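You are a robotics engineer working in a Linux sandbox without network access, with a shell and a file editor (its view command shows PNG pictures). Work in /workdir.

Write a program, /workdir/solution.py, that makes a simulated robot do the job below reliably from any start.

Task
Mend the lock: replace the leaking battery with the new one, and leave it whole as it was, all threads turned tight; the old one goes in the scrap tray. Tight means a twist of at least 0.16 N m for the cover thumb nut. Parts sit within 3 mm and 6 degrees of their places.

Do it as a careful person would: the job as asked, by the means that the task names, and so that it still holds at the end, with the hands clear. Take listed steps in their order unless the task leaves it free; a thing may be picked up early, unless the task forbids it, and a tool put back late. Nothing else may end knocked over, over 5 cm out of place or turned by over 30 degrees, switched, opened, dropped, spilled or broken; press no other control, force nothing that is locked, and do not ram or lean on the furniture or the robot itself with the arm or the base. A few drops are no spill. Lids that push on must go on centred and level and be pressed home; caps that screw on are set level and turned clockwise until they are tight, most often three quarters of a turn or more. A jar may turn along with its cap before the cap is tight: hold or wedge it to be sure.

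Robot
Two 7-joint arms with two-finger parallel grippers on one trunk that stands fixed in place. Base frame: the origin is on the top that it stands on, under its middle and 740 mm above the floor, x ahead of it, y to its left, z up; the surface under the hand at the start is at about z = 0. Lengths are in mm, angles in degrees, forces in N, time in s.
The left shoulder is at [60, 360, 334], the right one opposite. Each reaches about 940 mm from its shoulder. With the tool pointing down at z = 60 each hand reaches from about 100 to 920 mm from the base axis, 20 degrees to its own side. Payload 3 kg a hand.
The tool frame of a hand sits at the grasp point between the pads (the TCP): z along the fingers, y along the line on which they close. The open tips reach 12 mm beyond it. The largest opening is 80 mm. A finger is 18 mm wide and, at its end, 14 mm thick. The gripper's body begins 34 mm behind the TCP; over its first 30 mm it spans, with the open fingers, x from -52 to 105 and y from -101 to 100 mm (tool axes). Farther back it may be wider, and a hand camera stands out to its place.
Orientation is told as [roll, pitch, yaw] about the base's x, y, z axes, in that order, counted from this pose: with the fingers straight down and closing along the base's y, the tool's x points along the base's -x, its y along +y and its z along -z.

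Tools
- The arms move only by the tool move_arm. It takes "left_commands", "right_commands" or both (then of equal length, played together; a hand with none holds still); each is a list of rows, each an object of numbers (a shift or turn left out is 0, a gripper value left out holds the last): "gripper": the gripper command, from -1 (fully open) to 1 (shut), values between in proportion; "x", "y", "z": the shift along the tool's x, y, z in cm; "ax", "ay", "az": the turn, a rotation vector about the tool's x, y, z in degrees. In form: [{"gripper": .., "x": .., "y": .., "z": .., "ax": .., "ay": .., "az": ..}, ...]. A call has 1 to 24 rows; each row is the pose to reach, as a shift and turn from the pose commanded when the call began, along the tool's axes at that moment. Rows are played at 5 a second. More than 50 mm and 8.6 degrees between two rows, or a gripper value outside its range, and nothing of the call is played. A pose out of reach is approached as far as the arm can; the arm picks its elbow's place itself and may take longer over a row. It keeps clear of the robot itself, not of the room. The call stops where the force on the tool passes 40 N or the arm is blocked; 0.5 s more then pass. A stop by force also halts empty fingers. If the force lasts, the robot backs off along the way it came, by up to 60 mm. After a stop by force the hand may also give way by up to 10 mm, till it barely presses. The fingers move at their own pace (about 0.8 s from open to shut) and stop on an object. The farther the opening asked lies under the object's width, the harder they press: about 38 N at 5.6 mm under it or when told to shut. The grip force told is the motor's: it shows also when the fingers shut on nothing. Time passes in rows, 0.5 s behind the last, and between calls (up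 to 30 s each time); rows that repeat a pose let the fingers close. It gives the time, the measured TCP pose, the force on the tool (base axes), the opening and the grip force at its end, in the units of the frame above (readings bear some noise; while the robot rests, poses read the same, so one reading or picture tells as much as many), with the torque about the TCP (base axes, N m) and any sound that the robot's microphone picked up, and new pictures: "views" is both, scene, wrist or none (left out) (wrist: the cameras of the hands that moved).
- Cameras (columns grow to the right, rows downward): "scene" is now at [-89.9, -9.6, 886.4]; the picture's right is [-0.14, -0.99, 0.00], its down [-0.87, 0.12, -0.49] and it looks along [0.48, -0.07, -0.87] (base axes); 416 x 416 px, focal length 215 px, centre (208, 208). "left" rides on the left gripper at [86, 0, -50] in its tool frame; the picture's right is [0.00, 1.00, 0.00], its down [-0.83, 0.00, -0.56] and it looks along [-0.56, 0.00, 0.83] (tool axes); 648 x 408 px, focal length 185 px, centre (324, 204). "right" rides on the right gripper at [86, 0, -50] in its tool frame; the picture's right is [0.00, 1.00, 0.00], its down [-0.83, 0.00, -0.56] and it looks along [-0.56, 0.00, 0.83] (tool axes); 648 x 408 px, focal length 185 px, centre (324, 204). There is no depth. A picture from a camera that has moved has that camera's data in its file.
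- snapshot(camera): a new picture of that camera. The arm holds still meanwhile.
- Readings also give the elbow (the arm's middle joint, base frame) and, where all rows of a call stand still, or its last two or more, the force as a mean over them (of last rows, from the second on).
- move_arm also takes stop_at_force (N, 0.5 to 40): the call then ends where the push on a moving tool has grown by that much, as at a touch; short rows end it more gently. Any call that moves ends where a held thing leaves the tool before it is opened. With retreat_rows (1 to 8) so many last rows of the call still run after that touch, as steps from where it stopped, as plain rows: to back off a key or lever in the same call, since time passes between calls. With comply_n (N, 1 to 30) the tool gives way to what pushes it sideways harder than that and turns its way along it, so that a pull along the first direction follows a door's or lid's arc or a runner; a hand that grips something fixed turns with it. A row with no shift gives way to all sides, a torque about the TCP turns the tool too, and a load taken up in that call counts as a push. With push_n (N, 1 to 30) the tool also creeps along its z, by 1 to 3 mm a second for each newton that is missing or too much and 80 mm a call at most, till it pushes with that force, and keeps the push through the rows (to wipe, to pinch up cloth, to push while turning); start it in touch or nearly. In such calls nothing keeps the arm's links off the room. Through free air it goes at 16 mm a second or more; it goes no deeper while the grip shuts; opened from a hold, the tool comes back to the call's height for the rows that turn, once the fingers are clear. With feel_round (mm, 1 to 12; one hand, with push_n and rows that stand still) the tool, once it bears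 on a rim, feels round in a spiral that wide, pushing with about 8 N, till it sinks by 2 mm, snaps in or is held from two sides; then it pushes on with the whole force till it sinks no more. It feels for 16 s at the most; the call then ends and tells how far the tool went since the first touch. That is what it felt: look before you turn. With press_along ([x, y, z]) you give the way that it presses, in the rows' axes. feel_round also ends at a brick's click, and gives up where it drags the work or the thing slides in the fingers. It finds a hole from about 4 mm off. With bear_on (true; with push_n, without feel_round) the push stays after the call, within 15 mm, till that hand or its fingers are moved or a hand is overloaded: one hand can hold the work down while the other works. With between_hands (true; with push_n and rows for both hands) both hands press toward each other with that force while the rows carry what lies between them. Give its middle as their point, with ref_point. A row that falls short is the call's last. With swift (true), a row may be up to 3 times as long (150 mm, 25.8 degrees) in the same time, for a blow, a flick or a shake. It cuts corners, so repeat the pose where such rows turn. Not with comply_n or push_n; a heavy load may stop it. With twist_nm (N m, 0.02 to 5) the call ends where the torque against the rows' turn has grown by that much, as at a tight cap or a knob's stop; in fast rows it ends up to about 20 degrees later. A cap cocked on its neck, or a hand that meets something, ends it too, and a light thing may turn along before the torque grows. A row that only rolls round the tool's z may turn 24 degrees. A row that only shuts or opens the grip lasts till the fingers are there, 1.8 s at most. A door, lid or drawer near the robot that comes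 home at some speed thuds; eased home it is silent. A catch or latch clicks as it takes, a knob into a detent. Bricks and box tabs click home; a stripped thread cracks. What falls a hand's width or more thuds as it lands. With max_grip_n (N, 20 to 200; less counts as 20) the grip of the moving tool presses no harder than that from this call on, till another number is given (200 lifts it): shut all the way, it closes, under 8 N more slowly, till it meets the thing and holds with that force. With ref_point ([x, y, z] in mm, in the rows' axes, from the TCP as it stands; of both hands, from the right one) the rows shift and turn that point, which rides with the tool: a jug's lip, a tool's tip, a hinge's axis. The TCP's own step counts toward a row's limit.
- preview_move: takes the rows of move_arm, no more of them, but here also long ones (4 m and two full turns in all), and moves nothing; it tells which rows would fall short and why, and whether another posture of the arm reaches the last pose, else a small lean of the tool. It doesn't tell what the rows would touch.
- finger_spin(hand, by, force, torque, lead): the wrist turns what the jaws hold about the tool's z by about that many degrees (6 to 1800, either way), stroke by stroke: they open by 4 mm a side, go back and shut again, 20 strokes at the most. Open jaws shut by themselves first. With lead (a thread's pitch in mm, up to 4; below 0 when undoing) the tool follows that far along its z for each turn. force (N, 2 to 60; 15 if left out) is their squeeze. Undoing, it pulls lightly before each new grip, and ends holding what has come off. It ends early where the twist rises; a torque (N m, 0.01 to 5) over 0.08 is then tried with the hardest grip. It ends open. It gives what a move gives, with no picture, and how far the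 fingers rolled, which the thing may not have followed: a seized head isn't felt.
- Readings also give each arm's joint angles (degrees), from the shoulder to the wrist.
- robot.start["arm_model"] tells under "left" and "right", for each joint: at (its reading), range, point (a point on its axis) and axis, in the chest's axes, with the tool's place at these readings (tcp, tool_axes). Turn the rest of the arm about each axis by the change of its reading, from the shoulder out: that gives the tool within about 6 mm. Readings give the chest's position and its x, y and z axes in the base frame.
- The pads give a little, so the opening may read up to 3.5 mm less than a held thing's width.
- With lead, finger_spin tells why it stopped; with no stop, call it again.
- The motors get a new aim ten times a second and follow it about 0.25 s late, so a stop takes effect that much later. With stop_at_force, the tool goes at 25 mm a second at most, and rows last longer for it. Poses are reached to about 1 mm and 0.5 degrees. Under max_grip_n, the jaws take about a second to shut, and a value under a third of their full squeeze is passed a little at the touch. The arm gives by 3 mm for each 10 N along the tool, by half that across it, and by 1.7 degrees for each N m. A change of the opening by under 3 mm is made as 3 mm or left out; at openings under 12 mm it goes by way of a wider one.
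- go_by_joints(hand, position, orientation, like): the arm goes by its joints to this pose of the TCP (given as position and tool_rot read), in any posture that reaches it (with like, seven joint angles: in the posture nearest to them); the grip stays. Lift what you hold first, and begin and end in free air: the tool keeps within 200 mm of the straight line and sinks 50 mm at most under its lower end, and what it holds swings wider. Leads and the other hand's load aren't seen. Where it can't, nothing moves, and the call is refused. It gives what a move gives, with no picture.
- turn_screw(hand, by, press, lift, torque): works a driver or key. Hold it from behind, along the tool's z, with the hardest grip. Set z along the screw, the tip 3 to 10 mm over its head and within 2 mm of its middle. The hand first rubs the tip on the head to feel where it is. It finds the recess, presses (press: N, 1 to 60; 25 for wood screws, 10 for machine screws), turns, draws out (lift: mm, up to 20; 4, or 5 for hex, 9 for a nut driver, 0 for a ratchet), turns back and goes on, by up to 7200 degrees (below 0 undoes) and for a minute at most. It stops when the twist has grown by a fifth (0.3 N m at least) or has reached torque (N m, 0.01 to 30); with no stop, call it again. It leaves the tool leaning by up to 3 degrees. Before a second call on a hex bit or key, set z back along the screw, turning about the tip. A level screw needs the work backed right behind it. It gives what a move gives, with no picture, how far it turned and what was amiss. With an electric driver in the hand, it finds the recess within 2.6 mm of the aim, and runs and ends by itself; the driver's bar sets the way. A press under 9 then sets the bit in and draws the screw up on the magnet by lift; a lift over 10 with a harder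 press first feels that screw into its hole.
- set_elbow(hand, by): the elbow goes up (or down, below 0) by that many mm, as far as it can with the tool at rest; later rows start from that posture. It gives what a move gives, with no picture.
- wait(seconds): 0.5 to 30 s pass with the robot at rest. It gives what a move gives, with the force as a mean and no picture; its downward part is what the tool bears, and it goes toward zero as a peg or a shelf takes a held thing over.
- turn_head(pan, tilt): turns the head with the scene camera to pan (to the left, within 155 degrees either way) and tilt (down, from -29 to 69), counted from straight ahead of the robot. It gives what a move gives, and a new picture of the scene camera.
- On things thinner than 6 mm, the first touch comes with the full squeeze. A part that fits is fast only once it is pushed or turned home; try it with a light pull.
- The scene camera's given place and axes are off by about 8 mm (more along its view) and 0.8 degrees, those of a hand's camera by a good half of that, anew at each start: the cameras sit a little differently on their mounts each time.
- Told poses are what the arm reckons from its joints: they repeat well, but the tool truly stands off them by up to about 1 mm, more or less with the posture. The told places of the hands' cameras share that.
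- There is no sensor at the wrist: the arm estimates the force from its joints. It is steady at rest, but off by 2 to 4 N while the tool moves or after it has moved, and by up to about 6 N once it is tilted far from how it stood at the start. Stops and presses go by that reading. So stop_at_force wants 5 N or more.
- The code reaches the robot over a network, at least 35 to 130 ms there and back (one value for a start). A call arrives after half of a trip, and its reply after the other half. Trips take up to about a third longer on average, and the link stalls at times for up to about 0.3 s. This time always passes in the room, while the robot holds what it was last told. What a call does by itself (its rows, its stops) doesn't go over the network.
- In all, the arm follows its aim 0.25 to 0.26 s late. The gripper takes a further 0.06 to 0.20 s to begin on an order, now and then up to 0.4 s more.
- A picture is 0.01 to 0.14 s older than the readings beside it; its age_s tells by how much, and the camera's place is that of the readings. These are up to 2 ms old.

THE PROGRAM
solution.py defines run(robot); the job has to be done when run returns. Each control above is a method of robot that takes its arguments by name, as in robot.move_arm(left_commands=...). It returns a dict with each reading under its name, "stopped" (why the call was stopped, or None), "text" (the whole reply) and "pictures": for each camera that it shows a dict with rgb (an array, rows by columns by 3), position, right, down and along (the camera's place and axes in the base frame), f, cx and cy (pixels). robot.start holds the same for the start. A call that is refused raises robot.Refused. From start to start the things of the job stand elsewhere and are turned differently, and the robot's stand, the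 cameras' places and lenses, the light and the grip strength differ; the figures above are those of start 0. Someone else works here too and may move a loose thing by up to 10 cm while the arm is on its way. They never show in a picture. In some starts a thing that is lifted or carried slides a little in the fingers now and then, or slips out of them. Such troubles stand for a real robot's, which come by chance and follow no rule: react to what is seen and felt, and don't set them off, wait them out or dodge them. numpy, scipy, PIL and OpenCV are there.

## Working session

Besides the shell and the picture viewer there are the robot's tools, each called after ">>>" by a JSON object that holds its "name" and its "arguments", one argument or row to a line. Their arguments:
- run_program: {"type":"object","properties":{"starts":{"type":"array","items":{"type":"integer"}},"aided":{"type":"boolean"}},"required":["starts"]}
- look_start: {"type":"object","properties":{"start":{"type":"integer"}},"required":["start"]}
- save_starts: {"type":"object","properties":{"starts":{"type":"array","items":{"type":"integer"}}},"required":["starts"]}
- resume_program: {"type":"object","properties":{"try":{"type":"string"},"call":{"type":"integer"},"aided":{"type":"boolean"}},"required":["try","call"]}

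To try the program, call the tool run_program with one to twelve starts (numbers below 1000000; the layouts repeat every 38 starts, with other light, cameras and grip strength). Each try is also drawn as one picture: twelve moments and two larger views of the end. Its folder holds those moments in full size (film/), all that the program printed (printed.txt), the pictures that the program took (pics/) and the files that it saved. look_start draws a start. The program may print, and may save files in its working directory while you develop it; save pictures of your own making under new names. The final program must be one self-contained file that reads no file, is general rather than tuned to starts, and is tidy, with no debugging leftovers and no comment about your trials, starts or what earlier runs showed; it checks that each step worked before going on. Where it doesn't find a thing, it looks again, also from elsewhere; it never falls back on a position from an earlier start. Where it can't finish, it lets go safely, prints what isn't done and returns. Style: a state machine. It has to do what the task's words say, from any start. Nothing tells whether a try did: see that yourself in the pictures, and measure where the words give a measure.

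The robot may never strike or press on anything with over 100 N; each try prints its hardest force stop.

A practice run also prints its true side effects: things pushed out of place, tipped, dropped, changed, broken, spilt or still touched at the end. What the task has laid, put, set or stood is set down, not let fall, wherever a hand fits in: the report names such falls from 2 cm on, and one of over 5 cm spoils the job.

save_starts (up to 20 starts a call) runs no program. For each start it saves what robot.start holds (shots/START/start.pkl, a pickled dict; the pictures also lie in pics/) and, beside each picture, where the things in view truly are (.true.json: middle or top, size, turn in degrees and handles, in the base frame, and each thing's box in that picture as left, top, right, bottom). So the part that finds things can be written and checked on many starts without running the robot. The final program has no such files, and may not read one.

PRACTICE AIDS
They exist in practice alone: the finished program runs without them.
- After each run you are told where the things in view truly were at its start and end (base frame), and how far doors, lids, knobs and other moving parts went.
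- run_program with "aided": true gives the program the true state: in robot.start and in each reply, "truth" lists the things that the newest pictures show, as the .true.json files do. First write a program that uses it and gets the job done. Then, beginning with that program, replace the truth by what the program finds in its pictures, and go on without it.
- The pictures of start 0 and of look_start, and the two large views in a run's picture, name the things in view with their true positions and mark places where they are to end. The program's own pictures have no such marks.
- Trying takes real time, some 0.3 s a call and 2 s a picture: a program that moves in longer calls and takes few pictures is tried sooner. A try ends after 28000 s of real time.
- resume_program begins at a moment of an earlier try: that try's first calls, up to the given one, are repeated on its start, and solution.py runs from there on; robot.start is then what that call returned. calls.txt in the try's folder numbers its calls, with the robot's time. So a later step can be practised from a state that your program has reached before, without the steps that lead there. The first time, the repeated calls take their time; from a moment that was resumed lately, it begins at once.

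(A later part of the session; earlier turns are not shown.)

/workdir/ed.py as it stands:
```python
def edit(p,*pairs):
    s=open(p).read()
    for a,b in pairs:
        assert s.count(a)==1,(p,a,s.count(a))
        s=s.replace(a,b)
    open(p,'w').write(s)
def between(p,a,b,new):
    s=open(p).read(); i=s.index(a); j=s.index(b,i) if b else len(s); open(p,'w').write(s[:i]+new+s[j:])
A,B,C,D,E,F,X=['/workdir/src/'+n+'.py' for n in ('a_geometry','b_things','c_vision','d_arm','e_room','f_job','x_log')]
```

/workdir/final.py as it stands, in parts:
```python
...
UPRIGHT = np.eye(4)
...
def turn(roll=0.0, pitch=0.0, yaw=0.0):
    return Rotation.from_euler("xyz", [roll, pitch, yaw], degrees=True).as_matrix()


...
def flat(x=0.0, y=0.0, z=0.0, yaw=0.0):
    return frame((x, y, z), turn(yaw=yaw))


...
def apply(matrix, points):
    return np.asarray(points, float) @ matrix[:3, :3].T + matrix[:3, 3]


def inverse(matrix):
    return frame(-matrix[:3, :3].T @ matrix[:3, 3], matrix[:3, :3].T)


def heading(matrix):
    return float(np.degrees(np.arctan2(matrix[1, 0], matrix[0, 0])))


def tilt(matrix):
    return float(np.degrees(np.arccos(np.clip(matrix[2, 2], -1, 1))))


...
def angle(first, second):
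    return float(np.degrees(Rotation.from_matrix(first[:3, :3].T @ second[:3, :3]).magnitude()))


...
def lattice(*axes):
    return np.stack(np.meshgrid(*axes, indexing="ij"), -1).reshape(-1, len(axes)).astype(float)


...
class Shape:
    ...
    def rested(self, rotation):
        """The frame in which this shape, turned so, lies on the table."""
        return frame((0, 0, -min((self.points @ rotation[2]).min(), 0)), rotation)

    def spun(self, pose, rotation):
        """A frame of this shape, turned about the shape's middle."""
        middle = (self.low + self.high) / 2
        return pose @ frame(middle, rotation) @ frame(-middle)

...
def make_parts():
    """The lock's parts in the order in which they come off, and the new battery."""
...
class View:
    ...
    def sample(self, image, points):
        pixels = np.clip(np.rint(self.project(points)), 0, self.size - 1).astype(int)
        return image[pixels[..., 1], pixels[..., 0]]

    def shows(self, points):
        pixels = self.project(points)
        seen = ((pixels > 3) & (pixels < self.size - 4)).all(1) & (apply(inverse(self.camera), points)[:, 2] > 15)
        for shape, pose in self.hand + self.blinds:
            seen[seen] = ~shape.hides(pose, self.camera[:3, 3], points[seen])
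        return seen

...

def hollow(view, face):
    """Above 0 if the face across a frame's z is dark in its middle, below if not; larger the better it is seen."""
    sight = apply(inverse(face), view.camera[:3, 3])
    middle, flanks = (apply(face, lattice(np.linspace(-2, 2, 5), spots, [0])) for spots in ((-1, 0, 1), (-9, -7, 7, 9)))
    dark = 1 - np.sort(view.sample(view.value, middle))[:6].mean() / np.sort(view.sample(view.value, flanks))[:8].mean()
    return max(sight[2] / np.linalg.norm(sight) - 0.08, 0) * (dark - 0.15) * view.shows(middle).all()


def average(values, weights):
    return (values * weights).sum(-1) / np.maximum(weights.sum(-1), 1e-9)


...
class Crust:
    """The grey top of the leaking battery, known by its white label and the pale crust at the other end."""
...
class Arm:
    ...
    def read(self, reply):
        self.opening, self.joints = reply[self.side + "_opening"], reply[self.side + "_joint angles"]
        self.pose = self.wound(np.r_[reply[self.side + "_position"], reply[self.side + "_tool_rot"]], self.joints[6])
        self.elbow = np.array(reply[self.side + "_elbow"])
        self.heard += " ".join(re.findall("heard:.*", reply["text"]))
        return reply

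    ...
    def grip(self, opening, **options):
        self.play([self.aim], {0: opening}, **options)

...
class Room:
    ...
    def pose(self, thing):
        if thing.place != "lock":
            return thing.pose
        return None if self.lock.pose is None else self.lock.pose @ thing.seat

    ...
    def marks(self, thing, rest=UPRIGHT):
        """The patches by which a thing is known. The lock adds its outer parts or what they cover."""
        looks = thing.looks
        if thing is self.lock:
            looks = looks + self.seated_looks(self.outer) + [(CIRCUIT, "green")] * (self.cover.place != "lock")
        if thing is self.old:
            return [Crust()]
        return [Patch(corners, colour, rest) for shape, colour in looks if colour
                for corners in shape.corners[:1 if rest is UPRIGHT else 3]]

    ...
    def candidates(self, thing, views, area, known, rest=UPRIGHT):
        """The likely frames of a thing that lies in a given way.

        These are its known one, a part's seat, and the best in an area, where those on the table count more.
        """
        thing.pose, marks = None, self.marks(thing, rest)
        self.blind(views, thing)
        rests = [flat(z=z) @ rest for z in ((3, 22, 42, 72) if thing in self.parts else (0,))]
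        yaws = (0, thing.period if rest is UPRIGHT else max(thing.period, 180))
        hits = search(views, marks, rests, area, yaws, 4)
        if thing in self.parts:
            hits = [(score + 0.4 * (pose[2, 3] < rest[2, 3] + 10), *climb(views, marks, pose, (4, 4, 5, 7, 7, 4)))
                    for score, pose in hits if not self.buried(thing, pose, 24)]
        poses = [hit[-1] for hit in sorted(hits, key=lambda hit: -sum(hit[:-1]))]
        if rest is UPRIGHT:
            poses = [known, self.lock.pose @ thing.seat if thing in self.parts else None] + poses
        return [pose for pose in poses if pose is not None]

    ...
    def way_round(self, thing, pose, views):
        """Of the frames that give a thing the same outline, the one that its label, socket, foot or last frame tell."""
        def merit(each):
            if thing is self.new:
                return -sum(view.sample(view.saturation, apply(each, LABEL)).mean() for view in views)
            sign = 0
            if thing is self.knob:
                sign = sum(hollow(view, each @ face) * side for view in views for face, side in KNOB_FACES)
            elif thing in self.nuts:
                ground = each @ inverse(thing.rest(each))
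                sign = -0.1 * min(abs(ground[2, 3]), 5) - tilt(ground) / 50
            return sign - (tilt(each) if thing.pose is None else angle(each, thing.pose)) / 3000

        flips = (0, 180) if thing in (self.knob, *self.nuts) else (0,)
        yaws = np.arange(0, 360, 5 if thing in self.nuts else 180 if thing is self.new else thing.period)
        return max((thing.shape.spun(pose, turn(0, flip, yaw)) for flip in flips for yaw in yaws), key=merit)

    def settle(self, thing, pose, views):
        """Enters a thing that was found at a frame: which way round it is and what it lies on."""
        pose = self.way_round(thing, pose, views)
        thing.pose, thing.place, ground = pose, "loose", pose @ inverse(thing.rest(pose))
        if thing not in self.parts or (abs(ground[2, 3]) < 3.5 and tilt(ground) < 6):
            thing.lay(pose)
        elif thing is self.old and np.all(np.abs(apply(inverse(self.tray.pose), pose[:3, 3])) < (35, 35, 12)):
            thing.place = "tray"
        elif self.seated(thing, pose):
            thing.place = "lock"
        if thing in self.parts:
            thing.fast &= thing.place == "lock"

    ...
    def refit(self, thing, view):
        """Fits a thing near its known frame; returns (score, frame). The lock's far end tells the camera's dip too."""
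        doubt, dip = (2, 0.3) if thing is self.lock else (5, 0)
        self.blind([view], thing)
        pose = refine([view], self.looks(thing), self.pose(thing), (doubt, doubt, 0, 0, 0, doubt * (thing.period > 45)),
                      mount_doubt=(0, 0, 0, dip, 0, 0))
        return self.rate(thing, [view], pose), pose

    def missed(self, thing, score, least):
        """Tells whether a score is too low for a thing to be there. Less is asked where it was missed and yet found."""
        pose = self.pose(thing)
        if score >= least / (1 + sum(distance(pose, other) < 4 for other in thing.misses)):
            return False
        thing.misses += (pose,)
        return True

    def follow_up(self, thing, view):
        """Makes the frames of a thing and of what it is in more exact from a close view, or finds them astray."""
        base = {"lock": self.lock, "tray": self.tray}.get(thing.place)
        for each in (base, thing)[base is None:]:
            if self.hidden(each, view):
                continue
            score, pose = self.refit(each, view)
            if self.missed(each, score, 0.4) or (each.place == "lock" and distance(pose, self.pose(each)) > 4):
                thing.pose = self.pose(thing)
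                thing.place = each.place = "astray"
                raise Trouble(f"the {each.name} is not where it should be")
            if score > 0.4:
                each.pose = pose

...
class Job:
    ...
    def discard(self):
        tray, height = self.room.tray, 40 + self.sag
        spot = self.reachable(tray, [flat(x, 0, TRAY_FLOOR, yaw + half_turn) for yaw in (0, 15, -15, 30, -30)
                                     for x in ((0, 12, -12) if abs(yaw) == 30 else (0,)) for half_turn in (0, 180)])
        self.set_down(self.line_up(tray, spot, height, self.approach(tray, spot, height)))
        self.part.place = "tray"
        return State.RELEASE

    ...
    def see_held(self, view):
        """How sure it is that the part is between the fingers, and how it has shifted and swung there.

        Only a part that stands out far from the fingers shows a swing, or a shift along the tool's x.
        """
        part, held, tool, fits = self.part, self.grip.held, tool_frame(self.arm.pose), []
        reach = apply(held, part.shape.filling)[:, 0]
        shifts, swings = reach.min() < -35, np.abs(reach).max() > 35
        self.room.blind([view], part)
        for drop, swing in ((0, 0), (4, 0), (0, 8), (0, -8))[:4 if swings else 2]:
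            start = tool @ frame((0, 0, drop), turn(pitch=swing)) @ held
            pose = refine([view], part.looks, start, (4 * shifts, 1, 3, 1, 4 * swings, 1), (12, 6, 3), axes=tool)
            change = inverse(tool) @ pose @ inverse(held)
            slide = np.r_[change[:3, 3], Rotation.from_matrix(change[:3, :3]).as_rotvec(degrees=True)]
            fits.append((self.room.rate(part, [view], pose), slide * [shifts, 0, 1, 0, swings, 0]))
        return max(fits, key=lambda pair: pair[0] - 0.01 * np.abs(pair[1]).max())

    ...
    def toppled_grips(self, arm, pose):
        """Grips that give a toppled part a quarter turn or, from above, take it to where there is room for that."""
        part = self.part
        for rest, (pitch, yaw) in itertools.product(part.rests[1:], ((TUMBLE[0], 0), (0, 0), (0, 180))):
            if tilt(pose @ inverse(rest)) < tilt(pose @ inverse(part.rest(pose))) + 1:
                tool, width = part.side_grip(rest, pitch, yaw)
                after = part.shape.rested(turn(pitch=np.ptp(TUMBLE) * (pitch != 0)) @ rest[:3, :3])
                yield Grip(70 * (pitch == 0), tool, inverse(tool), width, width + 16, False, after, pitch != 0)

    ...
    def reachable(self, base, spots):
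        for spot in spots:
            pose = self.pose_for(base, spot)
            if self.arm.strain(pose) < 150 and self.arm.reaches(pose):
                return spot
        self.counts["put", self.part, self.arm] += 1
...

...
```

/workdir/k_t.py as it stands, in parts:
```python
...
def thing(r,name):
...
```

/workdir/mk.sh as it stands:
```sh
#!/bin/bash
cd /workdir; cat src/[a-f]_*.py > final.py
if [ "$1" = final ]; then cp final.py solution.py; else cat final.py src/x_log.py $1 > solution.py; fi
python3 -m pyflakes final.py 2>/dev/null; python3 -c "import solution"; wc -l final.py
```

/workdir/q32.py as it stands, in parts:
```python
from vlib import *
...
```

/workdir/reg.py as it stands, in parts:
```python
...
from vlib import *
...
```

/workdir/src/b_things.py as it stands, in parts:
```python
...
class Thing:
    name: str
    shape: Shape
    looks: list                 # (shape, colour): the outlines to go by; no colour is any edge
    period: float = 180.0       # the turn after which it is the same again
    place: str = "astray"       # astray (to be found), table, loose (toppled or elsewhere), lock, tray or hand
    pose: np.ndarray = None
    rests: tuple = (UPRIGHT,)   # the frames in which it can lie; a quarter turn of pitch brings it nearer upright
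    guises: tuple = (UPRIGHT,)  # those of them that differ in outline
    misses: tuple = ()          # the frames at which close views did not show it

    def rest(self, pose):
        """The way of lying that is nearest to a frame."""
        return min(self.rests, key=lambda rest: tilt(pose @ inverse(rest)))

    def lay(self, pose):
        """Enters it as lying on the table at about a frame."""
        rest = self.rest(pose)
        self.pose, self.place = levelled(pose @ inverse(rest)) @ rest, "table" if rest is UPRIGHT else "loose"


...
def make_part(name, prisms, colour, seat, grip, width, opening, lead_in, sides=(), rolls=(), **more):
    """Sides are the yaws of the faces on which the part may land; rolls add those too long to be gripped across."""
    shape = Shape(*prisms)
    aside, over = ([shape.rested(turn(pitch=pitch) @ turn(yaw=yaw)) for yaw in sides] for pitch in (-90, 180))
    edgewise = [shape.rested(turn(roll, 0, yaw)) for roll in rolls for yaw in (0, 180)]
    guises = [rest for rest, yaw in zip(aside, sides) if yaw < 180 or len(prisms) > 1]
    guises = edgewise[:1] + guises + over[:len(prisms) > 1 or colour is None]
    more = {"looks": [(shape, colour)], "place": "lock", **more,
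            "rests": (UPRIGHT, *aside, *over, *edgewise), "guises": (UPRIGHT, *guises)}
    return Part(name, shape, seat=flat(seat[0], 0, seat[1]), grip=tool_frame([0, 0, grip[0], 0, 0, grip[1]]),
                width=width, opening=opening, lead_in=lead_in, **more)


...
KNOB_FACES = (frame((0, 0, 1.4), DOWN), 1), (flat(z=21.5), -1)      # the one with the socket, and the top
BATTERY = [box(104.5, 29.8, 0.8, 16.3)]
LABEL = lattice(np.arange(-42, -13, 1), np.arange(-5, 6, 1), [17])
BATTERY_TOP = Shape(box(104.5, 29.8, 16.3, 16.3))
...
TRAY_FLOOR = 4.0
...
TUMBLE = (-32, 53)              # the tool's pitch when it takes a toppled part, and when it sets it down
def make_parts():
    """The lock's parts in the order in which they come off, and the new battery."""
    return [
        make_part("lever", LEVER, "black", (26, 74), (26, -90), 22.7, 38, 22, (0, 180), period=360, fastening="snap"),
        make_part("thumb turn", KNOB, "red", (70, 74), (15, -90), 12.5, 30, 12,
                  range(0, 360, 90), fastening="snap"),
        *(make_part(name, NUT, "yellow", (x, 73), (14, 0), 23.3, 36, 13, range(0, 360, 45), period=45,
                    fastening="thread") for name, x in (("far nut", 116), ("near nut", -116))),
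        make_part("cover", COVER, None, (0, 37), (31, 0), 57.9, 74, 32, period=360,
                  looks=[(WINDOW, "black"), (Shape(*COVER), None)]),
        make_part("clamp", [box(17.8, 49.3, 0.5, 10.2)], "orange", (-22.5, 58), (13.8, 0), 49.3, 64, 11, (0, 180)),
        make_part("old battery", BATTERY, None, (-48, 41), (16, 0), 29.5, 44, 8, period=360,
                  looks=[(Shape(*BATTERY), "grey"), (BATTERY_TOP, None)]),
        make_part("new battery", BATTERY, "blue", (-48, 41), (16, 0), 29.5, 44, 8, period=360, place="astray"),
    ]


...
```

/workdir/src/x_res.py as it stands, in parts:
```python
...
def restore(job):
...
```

```bash
cd /workdir && python3 - <<'E'
from ed import *
edit(B,
('''    guises = [rest for rest, yaw in zip(aside, sides) if yaw < 180 or len(prisms) > 1]
    guises = edgewise[:1] + guises + over[:len(prisms) > 1 or colour is None]
''','''    guises = edgewise[:1] + [rest for rest, yaw in zip(aside, sides) if yaw < more.get("period", 180)]
    guises += over[:len(prisms) > 1 or colour is None]
'''),
('those of them that differ in outline','those of them that are searched for one by one'),
('LABEL = lattice(np.arange(-42, -13, 1), np.arange(-5, 6, 1), [17])','LABEL = flat(-28, 0, 16.5)'),
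('''        make_part("old battery", BATTERY, None, (-48, 41), (16, 0), 29.5, 44, 8, period=360,
''','''        make_part("old battery", BATTERY, None, (-48, 41), (16, 0), 29.5, 44, 8, (0, 180), (90, -90), period=360,
'''),
('''        make_part("new battery", BATTERY, "blue", (-48, 41), (16, 0), 29.5, 44, 8, period=360, place="astray"),
''','''        make_part("new battery", BATTERY, "blue", (-48, 41), (16, 0), 29.5, 44, 8, (0, 180), (90, -90), period=360,
                  place="astray"),
'''))
between(C,'def hollow(','def average(','''def marked(view, image, face, length):
    """Above 0 if an image is lower along the middle of the face across a frame's z than beside it, else below 0.

    The better the face is seen, the more it counts.
    """
    sight, along = apply(inverse(face), view.camera[:3, 3]), range(-length, length + 1)
    middle, flanks = (apply(face, lattice(along, spots, [0])) for spots in ((-1, 0, 1), (-9, -7, 7, 9)))
    low, high = (np.sort(view.sample(image, points))[:len(points) * 2 // 5].mean() for points in (middle, flanks))
    return max(sight[2] / np.linalg.norm(sight) - 0.08, 0) * (0.85 - low / (high + 1e-6)) * view.shows(middle).all()


def labelled(view, pose):
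    """Above 0 if the new battery's white label shows where a frame puts it, below 0 if it is plain blue there."""
    return marked(view, view.saturation, pose @ LABEL, 14)


''')
edit(E,
('''        if thing is self.old:
            return [Crust()]''','''        if thing is self.old and rest is UPRIGHT:
            return [Crust()]'''),
('''            if thing is self.new:
                return -sum(view.sample(view.saturation, apply(each, LABEL)).mean() for view in views)
            sign = 0
            if thing is self.knob:
                sign = sum(hollow(view, each @ face) * side for view in views for face, side in KNOB_FACES)
''','''            sign = 0
            if thing is self.new:
                sign = 3 * sum(labelled(view, each) for view in views) - tilt(each) / 9000
            elif thing is self.knob:
                sign = sum(marked(view, view.value, each @ face, 2) * side
                           for view in views for face, side in KNOB_FACES)
'''),
('flips = (0, 180) if thing in (self.knob, *self.nuts) else (0,)','flips = (0, 180) if thing in (self.new, self.knob, *self.nuts) else (0,)'),
('''        if thing not in self.parts or (abs(ground[2, 3]) < 3.5 and tilt(ground) < 6):
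            thing.lay(pose)
        elif thing is self.old and np.all(np.abs(apply(inverse(self.tray.pose), pose[:3, 3])) < (35, 35, 12)):
            thing.place = "tray"
''','''        if thing is self.old and np.all(np.abs(apply(inverse(self.tray.pose), ground[:3, 3])) < (35, 35, 12)):
            thing.place = "tray"
        elif thing not in self.parts or (abs(ground[2, 3]) < 3.5 and tilt(ground) < 6):
            thing.lay(pose)
'''),
('''            score, pose = self.refit(each, view)
            if self.missed(each''','''            score, pose = self.refit(each, view)
            if each is self.new and each.rest(pose) is UPRIGHT and labelled(view, pose) < 0:
                score /= 3
            if self.missed(each'''),
)
edit(F,
('''        spot = self.reachable(tray, [flat(x, 0, TRAY_FLOOR, yaw + half_turn) for yaw in (0, 15, -15, 30, -30)
                                     for x in ((0, 12, -12) if abs(yaw) == 30 else (0,)) for half_turn in (0, 180)])
''','''        spots = [flat(x, 0, TRAY_FLOOR, yaw + half_turn) @ self.grip.rest for yaw in (0, 15, -15, 30, -30)
                 for x in ((0, 12, -12) if abs(yaw) == 30 else (0,)) for half_turn in (0, 180)]
        spot = self.reachable(tray, spots)
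'''),
('''        """Grips that give a toppled part a quarter turn or, from above, take it to where there is room for that."""
        part = self.part
        for rest, (pitch, yaw) in itertools.product(part.rests[1:], ((TUMBLE[0], 0), (0, 0), (0, 180))):
''','''        """Grips that give a toppled part a quarter turn or, from above, take it to where there is room for that.

        The old battery goes into the tray as it lies.
        """
        part, scrap = self.part, self.part is self.room.old
        for rest, (pitch, yaw) in itertools.product(part.rests[1:], ((TUMBLE[0], 0), (0, 0), (0, 180))[scrap:]):
'''),
('width, width + 16, False, after, pitch != 0)','width, width + 16, scrap, after, pitch != 0)'),
)
E
./mk.sh; awk 'length>120{print FILENAME": "FNR}' src/[a-f]_*.py
python3 - <<'E'
import re
s=open('/workdir/q32.py').read()
i=s.index("        mid,fl=")
open('/workdir/q32.py','w').write(s[:i]+"        print('%.2f'%labelled(v,P),run,m[1],m[2],m[6],m[7],'rev %.2f'%labelled(v,r.new.shape.spun(P,turn(yaw=180))))\n")
E
OMP_NUM_THREADS=1 python3 q32.py | sort -n > /tmp/q32.txt; head -12 /tmp/q32.txt; awk '{print $NF}' /tmp/q32.txt | sort -n | tail -14 | tr '\n' ' '
```

```text
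1737 final.py
-0.14 032_start60 12 0.97 179.4 22 rev 0.49
-0.13 032_start60 15 1.00 179.8 0 rev 0.52
-0.13 032_start60 47 0.99 -179.4 0 rev 0.32
-0.12 031_start18 62 1.00 0.8 180 rev -0.09
-0.12 031_start18 65 0.92 0.4 180 rev -0.09
-0.12 032_start60 44 0.98 -179.5 0 rev 0.30
0.18 037_start111 14 1.00 0.4 0 rev -0.08
0.19 036_start98 14 1.00 0.3 22 rev -0.07
0.21 031_start47 14 0.85 0.4 0 rev -0.13
0.21 031_start47 17 0.87 -0.2 0 rev -0.14
0.21 032_start58 14 0.83 -0.8 0 rev -0.13
0.21 036_start96 14 0.90 -0.2 0 rev -0.13
-0.08 -0.08 -0.07 -0.07 -0.07 -0.07 -0.07 -0.06 -0.06 -0.06 0.30 0.32 0.49 0.52 
```

```bash
cd /workdir && R=$(ls runs | grep -E '^03[1-7]' | while read r; do [ -f runs/$r/log.txt ] && echo $r; done); A=$(echo "$R" | awk 'NR%2'); B=$(echo "$R" | awk 'NR%2==0'); (OMP_NUM_THREADS=1 timeout 560 python3 reg.py 'battery' $A > /tmp/rA.txt 2>&1 &) ; OMP_NUM_THREADS=1 timeout 560 python3 reg.py 'battery' $B > /tmp/rB.txt 2>&1; sleep 15; cat /tmp/rA.txt /tmp/rB.txt | wc -l;  cat /tmp/rA.txt /tmp/rB.txt | grep -v -E "new battery  was .* now (0\.[89].|1\.00) (loose|table) \S+ \S+ \S+ y-?[0-3]\.. t[0-9] " | cut -c1-170
```

```text
68
start18 p61 new battery  was (232.1 -260.7 -0.6 y-159.6 t3.0) 0.88 now 0.88 loose -1.1 0.1 16.3 y1.4 t180 19s
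start33 p13 new battery  was (304.5 -439.6 6.4 y6.4 t14.5) 0.85 now 0.85 loose -0.9 -3.3 7.4 y0.4 t15 18s
start44 p13 new battery  was (314.1 -452.5 4.6 y155.6 t20.0) 0.99 now 0.99 loose 0.0 -2.8 5.6 y0.6 t20 5s
start52 p13 new battery  was (293.8 -339.0 6.2 y46.0 t13.8) 0.93 now 0.93 loose -0.6 -3.7 6.2 y0.0 t14 6s
start60 p8 new battery  was (232.4 -317.2 4.9 y71.3 t18.2) 0.98 now 0.98 loose 0.6 -2.3 5.9 y0.3 t18 2s
start68 p13 new battery H was (248.8 -413.1 6.5 y18.2 t2.1) 0.93 now 0.93 loose -1.1 -0.6 -1.5 y0.2 t2 6s
start88 p49 old battery  was (234.8 -77.4 42.9 y-116.6 t3.5) 0.55 now 0.55 loose -0.5 1.8 1.9 y1.4 t3 62s
start88 p57 old battery  was (233.6 -78.1 40.5 y-117.4 t1.6) 0.64 now 0.64 lock 0.3 -0.3 -0.5 y0.6 t2 56s
start98 p13 new battery  was (233.1 -319.0 4.5 y70.9 t23.1) 0.97 now 0.97 loose -0.9 -3.6 5.5 y-0.1 t23 4s
start108 p48 old battery  was None False now False None 41s
start53 p13 new battery  was (243.0 -368.3 5.7 y85.6 t13.6) 0.92 now 0.92 loose -0.1 -2.0 5.7 y-0.4 t14 5s
start55 p13 new battery  was (314.0 -342.7 7.1 y112.6 t10.8) 0.92 now 0.92 loose -1.6 -0.4 8.1 y-0.4 t11 4s
start58 p55 old battery  was (445.7 -402.0 -0.4 y115.1 t3.7) 0.78 now 0.78 table -0.8 0.8 0.0 y-0.9 t0 56s
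start72 p13 new battery  was (275.2 -364.3 6.9 y0.6 t10.0) 0.89 now 0.89 loose -0.8 2.7 6.9 y-0.4 t10 13s
start91 p13 new battery  was (242.1 -368.3 5.6 y85.2 t13.4) 0.94 now 0.94 loose -0.2 -1.1 5.6 y-0.8 t13 6s
start93 p13 new battery  was (311.6 -342.3 6.5 y112.7 t10.5) 0.92 now 0.92 loose -2.9 -2.4 7.5 y-0.3 t11 5s
start109 p13 new battery  was (304.4 -441.4 5.5 y6.3 t15.4) 0.95 now 0.95 loose -0.6 -1.6 6.5 y0.3 t15 3s
```

```bash
cd /workdir && python3 - <<'E'
from ed import *
edit(B,
('''    guises = edgewise[:1] + [rest for rest, yaw in zip(aside, sides) if yaw < more.get("period", 180)]
    guises += over[:len(prisms) > 1 or colour is None]
''','''    lopsided, period = len(prisms) > 1, min(more.get("period", 180), 180)
    guises = edgewise[:1] + [rest for rest, yaw in zip(aside, sides) if lopsided or yaw < period]
    guises += over[:lopsided or colour is None]
'''))
edit(E,('yaws = (0, thing.period if rest is UPRIGHT else max(thing.period, 180))','yaws = (0, thing.period if rest is UPRIGHT or thing is self.lever else 180)'))
E
./mk.sh; grep -l "def RESUME" *.py src/* 2>/dev/null; for f in $(grep -l "def RESUME" *.py src/* | head -2); do echo "== $f"; cat $f; done; sed -n 280,300p runs/038_start119/calls.txt | tr '\n' ';'; cat runs/038_start119/pics/347_left.json | head -c 600; python3 - <<'E'
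exec(open('/workdir/final.py').read())
for p in make_parts(): print(p.name,len(p.rests),[(round(tilt(g)),round(heading(g))) for g in p.guises])
E
```

```text
1738 final.py
src/x_stop.py
src/x_top.py
== src/x_stop.py

def RESUME(job):
    restore(job); rec=job.recover
    job.recover=lambda: rec() if job.counts['troubles',job.part,job.target]<2 else State.DONE
== src/x_top.py

def RESUME(job):
    restore(job); room=job.room
    todo=[(room.by[n],k) for n,k in TOPPLE]; done=[]
    nm,ug,tg=room.next_move,job.upright_grips,job.toppled_grips
    def goal(): p,k=todo[0]; return p,p.rests[k]
    def next_move():
        while todo and todo[0][0].place=='loose' and abs(tilt(todo[0][0].pose)-tilt(goal()[1]))<20: done.append(todo.pop(0)[0])
        if todo: return todo[0][0],'table'
        for p in done: p.place='astray'
        done.clear()
        if not any(p.place in ('astray','loose') for p in room.parts) and STOP: return None,'table'
        return next((p for p in room.parts if p.place in ('astray','loose')),None) or nm()[0], 'table' if STOP else nm()[1]
    def grips(arm,pose):
        if not todo or job.part is not todo[0][0]:
            yield from (ug if job.part.rest(pose) is UPRIGHT else tg)(arm,pose); return
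        p=job.part
        for rest in p.rests[1:]:
            up=turn(pitch=90)@rest[:3,:3]
            if (pose[:3,:3]@up.T)[2,2]>.9 and (p.name!='thumb turn' or abs(rest[2,1])==abs(goal()[1][2,1]) or abs(rest[2,1])<.1>abs(goal()[1][2,1])) and tilt(rest)>tilt(pose)+45:
                tool,width=p.side_grip(rest,TUMBLE[0])
                tool=tool@frame(rotation=turn(pitch=0))
                tool=inverse(rest)@tool_frame(tool_pose(rest@tool)+[0,0,0,0,-4,0])
                yield Grip(0,tool,inverse(tool),width,width+16,False,p.shape.rested(turn(pitch=3)@rest[:3,:3]))
        g=list(ug(arm,pose))[0]; g.cost+=300
        yield g
    room.next_move=next_move; job.upright_grips=job.toppled_grips=grips
TOPPLE=[('thumb turn',1),('lever',1),('far nut',1),('near nut',1),('near nut',9)]; STOP=True
280 500.1 s wait;281 500.9 s move_arm;282 501.0 s snapshot;283 502.4 s move_arm;284 505.8 s move_arm;285 507.4 s move_arm;286 509.1 s move_arm;287 509.3 s snapshot;288 510.1 s preview_move;289 510.4 s preview_move;290 514.0 s move_arm;291 514.2 s snapshot;292 515.7 s move_arm;293 518.3 s move_arm;294 519.6 s move_arm;295 519.7 s snapshot;296 521.4 s move_arm;297 521.5 s preview_move;298 521.8 s preview_move;299 523.3 s move_arm;300 524.5 s wait;{"position": [167.0, -175.6, 221.3], "right": [0.2771, 0.9609, -0.0001], "down": [0.7945, -0.229, 0.5624], "along": [0.5405, -0.1559, -0.8268], "f": 185.0, "cx": 324.0, "cy": 204.0, "age_s": 0.101}lever 5 [(0, 0), (90, 0), (90, 151), (180, 180)]
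thumb turn 9 [(0, 0), (90, 0), (90, 90)]
far nut 17 [(0, 0), (90, 0)]
near nut 17 [(0, 0), (90, 0)]
cover 1 [(0, 0)]
clamp 5 [(0, 0), (90, 0)]
old battery 9 [(0, 0), (90, 0), (90, 0), (180, 180)]
new battery 9 [(0, 0), (90, 0), (90, 0)]
```

```bash
cd /workdir && grep -l "def restore" *.py *.sh src/* 2>/dev/null; ls *.sh src; for f in $(grep -l "def restore" *.py *.sh src/*); do echo "== $f"; cat $f; done; sed -n 140,160p runs/031_start18/log.txt | cut -c1-150
```

```text
mkres.py
src/x_res.py
lg.sh
mk.sh
pr.sh

src:
a_geometry.py
b_things.py
c_vision.py
d_arm.py
e_room.py
f_job.py
x_e1.py
x_e2.py
x_layouts.py
x_log.py
x_res.py
x_stop.py
x_top.py
== mkres.py
import sys,pickle,numpy as np
d=pickle.load(open(f'runs/{sys.argv[1]}/p{int(sys.argv[2]):03d}.pkl','rb'))
L=lambda a:None if a is None else np.round(a,5).tolist()
open('src/x_res.py','w').write(f'''
STATE={ {k:(pl,L(po)) for k,(pl,po) in d['things'].items()} }
MOUNT={d['cam']!r},{L(d['arm'][2])}
def restore(job):
    room=job.room; room.by={{t.name:t for t in (room.lock,room.tray,room.leaflet,*room.parts)}}
    for k,(pl,po) in STATE.items():
        t=room.by[k]; t.place,t.pose=pl,None if po is None else np.array(po)
        if t in room.parts: t.fast=pl=='lock' and STATE['old battery'][0]=='tray'
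    job.arm=[a for a in job.arms if a.side==MOUNT[0]][0]; job.arm.mount=np.array(MOUNT[1])
    job.survey=lambda: State.PLAN
RESUME=restore
''')
== src/x_res.py

STATE={'lock': ('table', [[0.39288, 0.91959, 0.0, 340.66415], [-0.91959, 0.39288, -0.0, -98.84465], [-0.0, 0.0, 1.0, 0.0], [0.0, 0.0, 0.0, 1.0]]), 'scrap tray': ('table', [[-0.38314, -0.92369, 0.0, 262.11618], [0.92369, -0.38314, 0.0, 176.54649], [0.0, 0.0, 1.0, 0.0], [0.0, 0.0, 0.0, 1.0]]), 'leaflet': ('astray', [[0.0349, 0.99939, -0.0, 613.99513], [-0.99939, 0.0349, 0.0, -149.7208], [0.0, -0.0, 1.0, -0.0], [0.0, 0.0, 0.0, 1.0]]), 'lever': ('table', [[0.6828, 0.7306, 0.0, 516.33914], [-0.7306, 0.6828, 0.0, 375.72778], [0.0, 0.0, 1.0, 0.0], [0.0, 0.0, 0.0, 1.0]]), 'thumb turn': ('astray', [[0.98061, -0.19594, -0.0024, 433.23378], [0.19595, 0.98061, 0.00308, 341.65656], [0.00175, -0.00349, 0.99999, 14.20011], [0.0, 0.0, 0.0, 1.0]]), 'far nut': ('lock', [[0.39074, 0.9205, 0.0, 386.50398], [-0.9205, 0.39074, 0.0, -204.83113], [0.0, 0.0, 1.0, 73.0], [0.0, 0.0, 0.0, 1.0]]), 'near nut': ('lock', [[0.39719, 0.91774, 0.0, 294.7728], [-0.91774, 0.39719, 0.0, 7.78571], [0.0, 0.0, 1.0, 73.0], [0.0, 0.0, 0.0, 1.0]]), 'cover': ('lock', [[0.39405, 0.91909, 0.0, 342.09959], [-0.91909, 0.39405, 0.0, -99.11215], [0.0, 0.0, 1.0, 37.0], [0.0, 0.0, 0.0, 1.0]]), 'clamp': ('lock', [[0.39356, 0.9193, 0.0, 332.79812], [-0.9193, 0.39356, 0.0, -78.56748], [0.0, 0.0, 1.0, 58.0], [0.0, 0.0, 0.0, 1.0]]), 'old battery': ('tray', [[0.38509, 0.92288, 0.00094, 262.50505], [-0.92288, 0.38508, 0.00228, 175.92165], [0.00175, -0.00175, 1.0, 3.79906], [0.0, 0.0, 0.0, 1.0]]), 'new battery': ('lock', [[0.39513, 0.91862, 0.0, 322.14409], [-0.91862, 0.39513, 0.0, -55.82], [0.0, 0.0, 1.0, 41.0], [0.0, 0.0, 0.0, 1.0]])}
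MOUNT='left',[[0.99998, -0.00482, -0.00274, 2.81664], [0.00483, 0.99998, 0.0034, 2.76573], [0.00272, -0.00342, 0.99999, 8.98875], [0.0, 0.0, 0.0, 1.0]]
def restore(job):
    room=job.room; room.by={t.name:t for t in (room.lock,room.tray,room.leaflet,*room.parts)}
    for k,(pl,po) in STATE.items():
        t=room.by[k]; t.place,t.pose=pl,None if po is None else np.array(po)
        if t in room.parts: t.fast=pl=='lock' and STATE['old battery'][0]=='tray'
    job.arm=[a for a in job.arms if a.side==MOUNT[0]][0]; job.arm.mount=np.array(MOUNT[1])
    job.survey=lambda: State.PLAN
RESUME=restore
 489.6 #302 REACH new battery l
 497.4 #307    refit p54 near nut 1.00 moved (-1.0 -2.5 0.0 y-0.0 t0.0) ERR 1.3 -1.4 0.0 y1.4 tilt 0
 497.4 #307    refit p54 clamp 0.96 moved (-0.3 -1.7 0.0 y-0.4 t0.0) ERR 0.0 -1.3 0.0 y0.6 tilt 0
 497.4 #307    refit p54 new battery 1.00 moved (1.0 -0.1 0.0 y0.6 t0.0) ERR -0.0 0.7 0.0 y0.8 tilt 0
 497.4 #307 GRASP new battery l
 503.7 #311 LIFT new battery l
 503.7 #312    held p55 0.95 d -0.8 0.1 a-0.5 op 29.4 ERR -0.5 0.1 0.0 y0.8 tilt 0
 505.1 #313 SEAT new battery l
 506.6 #316    ! move_arm stopped in row 4 (left hand): the held thing left the tool; the commanded pose is now the measured one
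 506.6 #316    TROUBLE it slipped out of the fingers
 506.6 #316 RECOVER new battery l
 510.4 #319 FIND lock l
 521.0 #331    recog p58 3 lock (379.5 -131.9 0.0 y-81.7 t0.0) 0.9 2.8s
 521.0 #331    settle lock table t0 ERR -0.1 0.5 0.0 y0.3 tilt 0
 521.0 #331 FIND new battery l
 534.4 #343    recog p61 3 new battery (232.1 -260.7 -0.6 y-159.6 t3.0) 0.88 3.4s
 534.4 #343    settle new battery table t0 ERR -1.1 0.0 0.0 y1.4 tilt 180
 546.4 #346 REACH new battery l
 555.6 #353    refit p62 clamp 0.85 moved (-0.7 -2.5 0.0 y-0.2 t0.0) ERR -0.3 -2.0 0.0 y0.8 tilt 0
 555.6 #353    refit p62 new battery 1.00 moved (1.4 -0.1 0.0 y-0.6 t0.0) ERR 0.3 -0.0 0.0 y0.8 tilt 180
 555.6 #353 GRASP new battery l
```

```bash
cd /workdir && python3 mkres.py 031_start18 58 && cat > src/x_bat.py <<'E'

def RESUME(job):
    restore(job); nm=job.room.next_move
    job.room.next_move=lambda: (None,'lock') if job.room.new.place=='lock' else nm()
E
./mk.sh "src/x_res.py src/x_bat.py"
```

```text
1738 final.py
```

>>> {"name": "resume_program", "arguments": {
  "try": "031_start18",
  "call": 331,
  "aided": true
}}

```text
start 18: the program ran to its end; ended at 1102 s after 413 calls; force stops 0; side effects: none; picture: runs/039_start18/film.png
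truly, at the start (base frame, mm): door lock middle [378.0, -133.0, 48.0], turned -82.0 degrees; new battery middle [242.0, -459.0, 17.0], turned 151.0 degrees; lock cover middle [378.0, -133.0, 55.0], turned -82.0 degrees; cover thumb nut middle [394.0, -248.0, 80.0], turned -82.0 degrees; thumb turn middle [388.0, -202.0, 85.0], turned -82.0 degrees; door lever middle [433.0, -151.0, 95.0], turned -82.0 degrees; lock scrap top [273.0, 151.0, 4.0], turned -58.0 degrees; leaflet middle [627.0, -103.0, 133.0], turned -90.0 degrees; scrap tray middle [273.0, 151.0, 15.0], turned -58.0 degrees
truly, at the end (base frame, mm): door lock middle [379.0, -132.0, 48.0], turned -82.0 degrees; new battery middle [373.0, -84.0, 50.0], turned -82.0 degrees; battery clamp middle [200.0, -105.0, 5.0], turned -81.0 degrees; lock cover middle [424.0, 330.0, 18.0], turned -81.0 degrees; cover thumb nut middle [185.0, -45.0, 7.0], turned -128.0 degrees; thumb turn middle [560.0, 268.0, 11.0], turned -2.0 degrees; door lever middle [321.0, 238.0, 21.0], turned 58.0 degrees; leaking battery middle [273.0, 151.0, 13.0], turned -58.0 degrees; lock scrap top [273.0, 151.0, 4.0], turned -58.0 degrees
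The lock is whole with its new battery, and the old one lies in the scrap tray.
t 1102.4 calls 413 pics 81
```

```bash
cd /workdir; cut -c1-150 runs/039_start18/log.txt | grep -v -E "refit p[0-9]+ (clamp|near nut|far nut|lock|thumb|lever|cover|scrap)"
```

```text
   0.0 #0 FIND lock l
 530.1 #11    recog p3 3 lock (379.4 -131.8 0.0 y-81.7 t0.0) 0.89 4.1s
 530.1 #11    settle lock table t0 ERR -0.1 0.5 0.0 y0.3 tilt 0
 541.7 #14 FIND new battery l
 554.7 #26    recog p6 3 new battery (232.0 -261.0 -0.9 y-159.8 t2.3) 0.89 12.7s
 554.7 #26    settle new battery loose t180 ERR -0.9 0.3 16.3 y1.2 tilt 180
 575.7 #29 REACH new battery l
 575.7 #30    grip c72 [232, -261, 16, 0, 0, -160] rest t180
 585.0 #36    refit p7 new battery 1.00 moved (1.4 0.3 0.0 y0.4 t0.0) ERR 0.4 0.0 16.3 y0.8 tilt 180
 585.0 #36 GRASP new battery l
 590.2 #39 LIFT new battery l
 590.2 #40    held p8 0.96 d 0.6 -0.5 a-0.4 op 29.4 ERR 1.0 0.2 16.6 y0.5 tilt 180
 591.8 #41 LAY new battery l
 597.1 #45    held p9 0.94 d -0.5 0.3 a-0.5 op 29.4 ERR 1.5 -0.4 16.7 y0.4 tilt 180
 598.4 #46    goal [185.0, -165.0, 16.1, 0.0, 0.0, -40.2]
 601.9 #47    touch z16.5
 601.9 #47 RELEASE new battery l
 604.5 #50    refit p10 new battery 0.89 moved (0.1 -0.4 0.0 y-0.6 t0.0) ERR 0.8 0.0 16.3 y0.4 tilt 180
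 604.5 #50 REACH new battery l
 604.5 #51    grip c5 [207, -183, 16, 0, -32, -220] rest t95
 612.3 #55    refit p11 new battery 0.98 moved (-3.7 0.2 0.0 y0.2 t0.0) ERR -2.8 -0.2 16.3 y0.2 tilt 180
 612.3 #55 GRASP new battery l
 617.4 #58 LIFT new battery l
 617.4 #59    held p12 0.89 d 6.0 -0.6 a10.1 op 29.7 ERR -2.4 0.2 16.3 y0.2 tilt 180
 619.0 #60 LAY new battery l
 631.2 #65    ! set_elbow left hand out of reach, approached as far as the arm can: row 1
 631.2 #66    held p13 0.87 d -0.7 -1.2 a-0.6 op 29.7 ERR 0.0 0.4 56.2 y1.8 tilt 103
 634.4 #69    goal [500.9, 451.6, 76.3, -0.0, 42.9, 60.2]
 637.7 #70    touch z78.8
 637.7 #70 RELEASE new battery l
 650.2 #77 FIND new battery l
 661.3 #89    recog p17 3 new battery (490.1 402.4 0.6 y58.1 t4.8) 0.95 3.5s
 661.3 #89    settle new battery loose t180 ERR -0.4 -0.0 16.3 y0.1 tilt 180
 661.3 #89 REACH new battery l
 661.3 #90    grip c183 [505, 425, 17, 0, -32, -122] rest t95
 661.3 #90    IN WAY lever
 661.3 #90 REACH lever l
 667.4 #94 GRASP lever l
 672.6 #97 LIFT lever l
 672.6 #98    held p19 0.82 d -0.0 0.2 a0.4 op 22.8 ERR 0.3 -0.9 0.0 y-0.3 tilt 0
 675.8 #101 LAY lever l
 681.0 #105    held p20 0.92 d -0.0 -0.1 a0.1 op 22.8 ERR 0.1 -1.2 -0.3 y-0.1 tilt 0
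 682.3 #106    goal [365.0, 210.0, 25.5, 0.0, 0.0, -32.0]
 685.8 #107    touch z25.6
 685.8 #107 RELEASE lever l
 688.5 #110 REACH new battery l
 688.5 #111    grip c4 [505, 425, 17, 0, -32, -122] rest t95
 692.8 #114    refit p22 new battery 0.80 moved (-1.8 -0.3 0.0 y0.3 t0.0) ERR -2.2 0.3 16.3 y-0.2 tilt 180
 692.8 #114 GRASP new battery l
 698.1 #117 LIFT new battery l
 698.1 #118    held p23 0.76 d 2.0 0.4 a7.1 op 29.7 ERR -2.8 0.0 16.3 y-0.1 tilt 180
 699.6 #119 LAY new battery l
 703.7 #123    held p24 0.85 d -0.6 1.9 a2.2 op 29.7 ERR 2.3 0.7 59.0 y3.1 tilt 102
 705.0 #124    goal [499.7, 434.5, 80.6, 0.0, 43.7, -122.2]
 709.3 #126    touch z83.6
 709.3 #126 RELEASE new battery l
 713.4 #130 FIND new battery l
 724.0 #142    recog p28 3 new battery (524.4 474.0 0.1 y-121.3 t3.9) 0.9 11.9s
 724.0 #142    settle new battery loose t180 ERR -0.2 0.3 16.3 y0.7 tilt 180
 724.0 #142 REACH new battery l
 724.0 #143    grip c7 [538, 497, 17, 0, -32, -121] rest t95
 745.2 #147    ! set_elbow left hand out of reach, approached as far as the arm can: row 1
 745.2 #148    refit p29 new battery 0.85 moved (2.6 0.0 0.0 y0.1 t0.0) ERR 2.5 0.3 16.3 y0.6 tilt 180
 745.2 #148 GRASP new battery l
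 750.1 #151 LIFT new battery l
 750.1 #152    held p30 0.78 d 2.8 2.5 a0.6 op 29.7 ERR 1.9 0.6 16.2 y0.0 tilt 180
 751.7 #153 LAY new battery l
 756.1 #157    held p31 0.81 d 1.9 -4.8 a3.5 op 29.7 ERR 4.3 0.6 52.9 y4.7 tilt 95
 757.5 #158    goal [500.7, 436.2, 75.0, 0.0, 49.5, -121.4]
 761.8 #160    touch z79.4
 763.0 #161    touch z79.3
 763.0 #161 RELEASE new battery l
 767.1 #165 FIND new battery l
 778.0 #177    recog p35 3 new battery (530.6 482.8 0.0 y59.8 t3.9) 0.88 4.4s
 778.0 #177    settle new battery loose t180 ERR -0.1 0.6 16.3 y0.8 tilt 180
 778.0 #177 REACH new battery l
 778.0 #178    grip c40 [544, 506, 17, 0, -32, -120] rest t95
 791.7 #183    refit p36 new battery 1.00 moved (2.5 0.1 -0.0 y0.0 t0.0) ERR 2.4 0.6 16.3 y0.8 tilt 180
 791.7 #183 GRASP new battery l
 797.3 #186 LIFT new battery l
 797.3 #187    held p37 0.86 d 2.0 2.0 a9.9 op 29.7 ERR 1.6 0.2 16.2 y0.8 tilt 180
 798.7 #188 LAY new battery l
 802.9 #192    held p38 0.88 d -1.4 1.7 a-0.2 op 29.7 ERR -0.2 0.5 53.7 y3.3 tilt 105
 804.2 #193    goal [499.9, 434.4, 82.8, 0.0, 43.1, -100.2]
 807.9 #194    touch z79.6
 807.9 #194 RELEASE new battery l
 811.8 #198 FIND new battery l
 822.7 #210    recog p42 3 new battery (509.2 479.2 -0.1 y80.0 t3.4) 0.94 5.0s
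 822.7 #210    settle new battery loose t180 ERR -0.3 0.1 16.3 y0.0 tilt 180
 822.7 #210 REACH new battery l
 822.7 #211    grip c4 [514, 506, 17, 0, -32, -100] rest t95
 835.9 #216    refit p43 new battery 1.00 moved (2.1 -0.2 0.0 y-0.1 t0.0) ERR 1.8 0.3 16.3 y0.1 tilt 180
 835.9 #216 GRASP new battery l
 841.0 #219 LIFT new battery l
 841.0 #220    held p44 0.82 d 3.9 1.2 a9.8 op 29.7 ERR 1.7 0.3 16.4 y0.2 tilt 180
 842.5 #221 LAY new battery l
 846.7 #225    held p45 0.91 d 1.2 -0.0 a-0.0 op 29.7 ERR 0.1 0.4 55.7 y5.2 tilt 105
 848.1 #226    goal [499.8, 433.9, 76.8, 0.0, 43.2, -99.9]
 851.4 #227    touch z79.1
 851.4 #227 RELEASE new battery l
 855.5 #231 FIND new battery l
 866.1 #243    recog p49 3 new battery (491.2 489.4 -0.0 y-63.7 t5.2) 0.94 3.8s
 866.1 #243    settle new battery loose t180 ERR 0.2 -0.9 16.3 y0.3 tilt 180
 866.1 #243 REACH new battery l
 866.1 #244    grip c2 [479, 514, 17, 0, -32, -64] rest t95
 876.2 #248    refit p50 new battery 0.99 moved (2.6 -1.2 0.0 y0.1 t0.0) ERR 2.7 0.4 16.3 y0.2 tilt 180
 876.2 #248 GRASP new battery l
 881.3 #251 LIFT new battery l
 881.3 #252    held p51 0.91 d 5.2 -0.3 a9.9 op 29.7 ERR 2.7 0.5 16.4 y0.3 tilt 180
 882.7 #253 LAY new battery l
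 887.8 #257    ! set_elbow left hand out of reach, approached as far as the arm can: row 1
 887.8 #258    held p52 0.93 d -3.4 3.5 a0.4 op 29.7 ERR -0.1 0.1 55.6 y2.2 tilt 105
 889.0 #259    goal [500.6, 433.8, 81.8, 0.0, 43.1, -63.8]
 892.6 #260    touch z78.8
 892.6 #260 RELEASE new battery l
 896.7 #264 FIND new battery l
 908.5 #276    recog p56 3 new battery (479.2 477.1 0.5 y-62.9 t6.6) 0.91 3.3s
 908.5 #276    settle new battery loose t173 ERR 0.6 -0.9 17.5 y0.1 tilt 180
 908.5 #276 REACH new battery l
 908.5 #277    grip c61 [465, 500, 18, 8, -31, -67] rest t95
 917.4 #280    ! set_elbow left hand out of reach, approached as far as the arm can: row 1
 917.4 #281    refit p57 new battery 0.87 moved (-1.6 -1.5 0.2 y-0.2 t0.0) ERR -1.0 0.7 17.5 y0.3 tilt 180
 917.4 #281 GRASP new battery l
 921.5 #283    touch z19.4
 922.7 #284 LIFT new battery l
 922.7 #285    held p58 0.45 d -0.8 2.9 a6.1 op 30.1 ERR -1.7 -0.4 17.7 y1.3 tilt 180
 924.4 #286 LAY new battery l
 931.1 #295    ! set_elbow left hand out of reach, approached as far as the arm can: row 1
 931.1 #296    held p59 0.88 d 3.0 2.4 a6.5 op 29.4 ERR 5.0 1.1 54.4 y4.8 tilt 101
 933.8 #298    goal [498.0, 430.4, 83.5, 0.0, 40.4, -113.8]
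 937.1 #299    touch z84.5
 937.1 #299 RELEASE new battery l
 943.6 #305    ! move_arm left hand out of reach, approached as far as the arm can: row 1 (row 1: joint 5, 6 at its end (1 is at the shoulder); short 
 948.2 #306 FIND new battery l
 962.4 #321    recog p63 3 new battery (500.3 448.8 -0.1 y-105.8 t4.1) 0.93 5.6s
 962.4 #321    settle new battery loose t180 ERR -0.2 1.2 16.3 y0.2 tilt 180
 962.4 #321 REACH new battery l
 962.4 #322    grip c4 [508, 475, 17, 0, -32, -106] rest t95
 970.7 #324    refit p64 new battery 0.84 moved (2.2 -0.0 0.0 y-0.0 t0.0) ERR 2.0 1.3 16.3 y0.3 tilt 180
 970.7 #324 GRASP new battery l
 976.1 #327 LIFT new battery l
 976.1 #328    held p65 0.91 d 1.1 -3.9 a-3.1 op 29.7 ERR 2.9 -0.0 16.3 y0.1 tilt 180
 977.6 #329 LAY new battery l
 982.0 #333    held p66 0.86 d 3.8 -2.6 a0.1 op 29.7 ERR 11.9 1.9 53.4 y8.2 tilt 92
 983.4 #334    goal [499.6, 439.8, 72.9, 0.0, 56.1, -85.7]
 987.6 #336    touch z77.7
 988.8 #337    touch z77.6
 988.8 #337 RELEASE new battery l
 992.9 #341 FIND new battery l
1004.4 #353    recog p70 3 new battery (500.0 436.8 52.6 y55.7 t89.7) 0.99 6.9s
1004.4 #353    settle new battery loose t90 ERR 8.0 0.6 52.2 y152.3 tilt 90
1004.4 #353 REACH new battery l
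1004.4 #354    grip c3 [499, 450, 88, 0, -32, -85] rest t5
1018.1 #358    refit p71 new battery 0.99 moved (0.0 -0.4 -1.8 y0.0 t0.6) ERR 9.7 1.0 52.2 y152.9 tilt 90
1018.1 #358 GRASP new battery l
1023.6 #361 LIFT new battery l
1023.6 #362    held p72 0.99 d 0.0 -1.0 a0.6 op 29.7 ERR 3.1 11.0 52.2 y14.1 tilt 90
1025.0 #363 LAY new battery l
1034.9 #370    held p73 0.99 d 0.0 -1.6 a0.1 op 29.7 ERR 0.3 0.0 3.0 y-0.3 tilt 5
1036.3 #371    goal [170.6, -163.8, 18.5, 0.0, 53.0, -24.2]
1040.0 #372    touch z15.6
1040.0 #372 RELEASE new battery l
1044.1 #376 FIND new battery l
1055.7 #388    recog p77 3 new battery (139.3 -149.6 0.1 y157.2 t1.3) 0.97 5.4s
1055.7 #388    settle new battery table t0 ERR -0.5 0.5 0.0 y0.2 tilt 0
1069.7 #391 REACH new battery l
1078.1 #396    refit p78 new battery 1.00 moved (0.5 -0.3 0.0 y-0.0 t0.0) ERR 0.0 0.2 0.0 y0.1 tilt 0
1078.1 #396 GRASP new battery l
1083.3 #399 LIFT new battery l
1083.3 #400    held p79 0.92 d -0.6 0.3 a-0.2 op 29.7 ERR -0.3 0.1 0.1 y0.4 tilt 0
1085.0 #401 SEAT new battery l
1090.0 #405    held p80 0.98 d -1.0 0.1 a-0.0 op 29.4 ERR -0.2 -0.2 0.2 y0.4 tilt 1
1091.5 #406    goal [373.2, -84.3, 56.6, 0.0, 0.0, -81.7]
1093.5 #407    touch z56.9
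1093.5 #407 FASTEN new battery l
1093.5 #407 RELEASE new battery l
1096.1 #410    refit p81 new battery 0.98 moved (-0.1 0.5 0.0 y0.2 t0.0) ERR 0.4 0.4 0.0 y0.5 tilt 0
```

```bash
cd /workdir && python3 - <<'E'
from ed import *
edit(F,
('''        Only a part that stands out far from the fingers shows a swing, or a shift along the tool's x.
''','''        A swing, or a shift along the tool's x, shows only if the part stands out far, and not in a slanted grip.
'''),
('''        reach = apply(held, part.shape.filling)[:, 0]
''','''        reach = apply(held, part.shape.filling)[:, 0] * (not self.grip.tumbles)
'''),
('''        The old battery goes into the tray as it lies.
''','''        To stand on its end, a long part needs the full right angle. The old battery goes into the tray as it lies.
'''),
('''                after = part.shape.rested(turn(pitch=np.ptp(TUMBLE) * (pitch != 0)) @ rest[:3, :3])
''','''                quarter = 90 if np.ptp(apply(rest, part.shape.points)[:, 0]) > 60 else np.ptp(TUMBLE)
                after = part.shape.rested(turn(pitch=quarter * (pitch != 0)) @ rest[:3, :3])
'''))
E
./mk.sh "src/x_res.py src/x_bat.py"; awk 'length>120{print FILENAME": "FNR}' src/[a-f]_*.py; python3 - <<'E'
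exec(open('/workdir/final.py').read())
for p in make_parts(): print(p.name,[int(np.ptp(apply(r,p.shape.points)[:,0])) for r in p.rests[1:]])
E
```

```text
1739 final.py
lever [40, 40, 21, 21]
thumb turn [20, 20, 20, 20, 12, 29, 12, 29]
far nut [10, 10, 10, 10, 10, 10, 10, 10, 24, 24, 24, 24, 24, 24, 24, 24]
near nut [10, 10, 10, 10, 10, 10, 10, 10, 24, 24, 24, 24, 24, 24, 24, 24]
cover []
clamp [9, 9, 17, 17]
old battery [15, 15, 104, 104, 104, 104, 104, 104]
new battery [15, 15, 104, 104, 104, 104, 104, 104]
```

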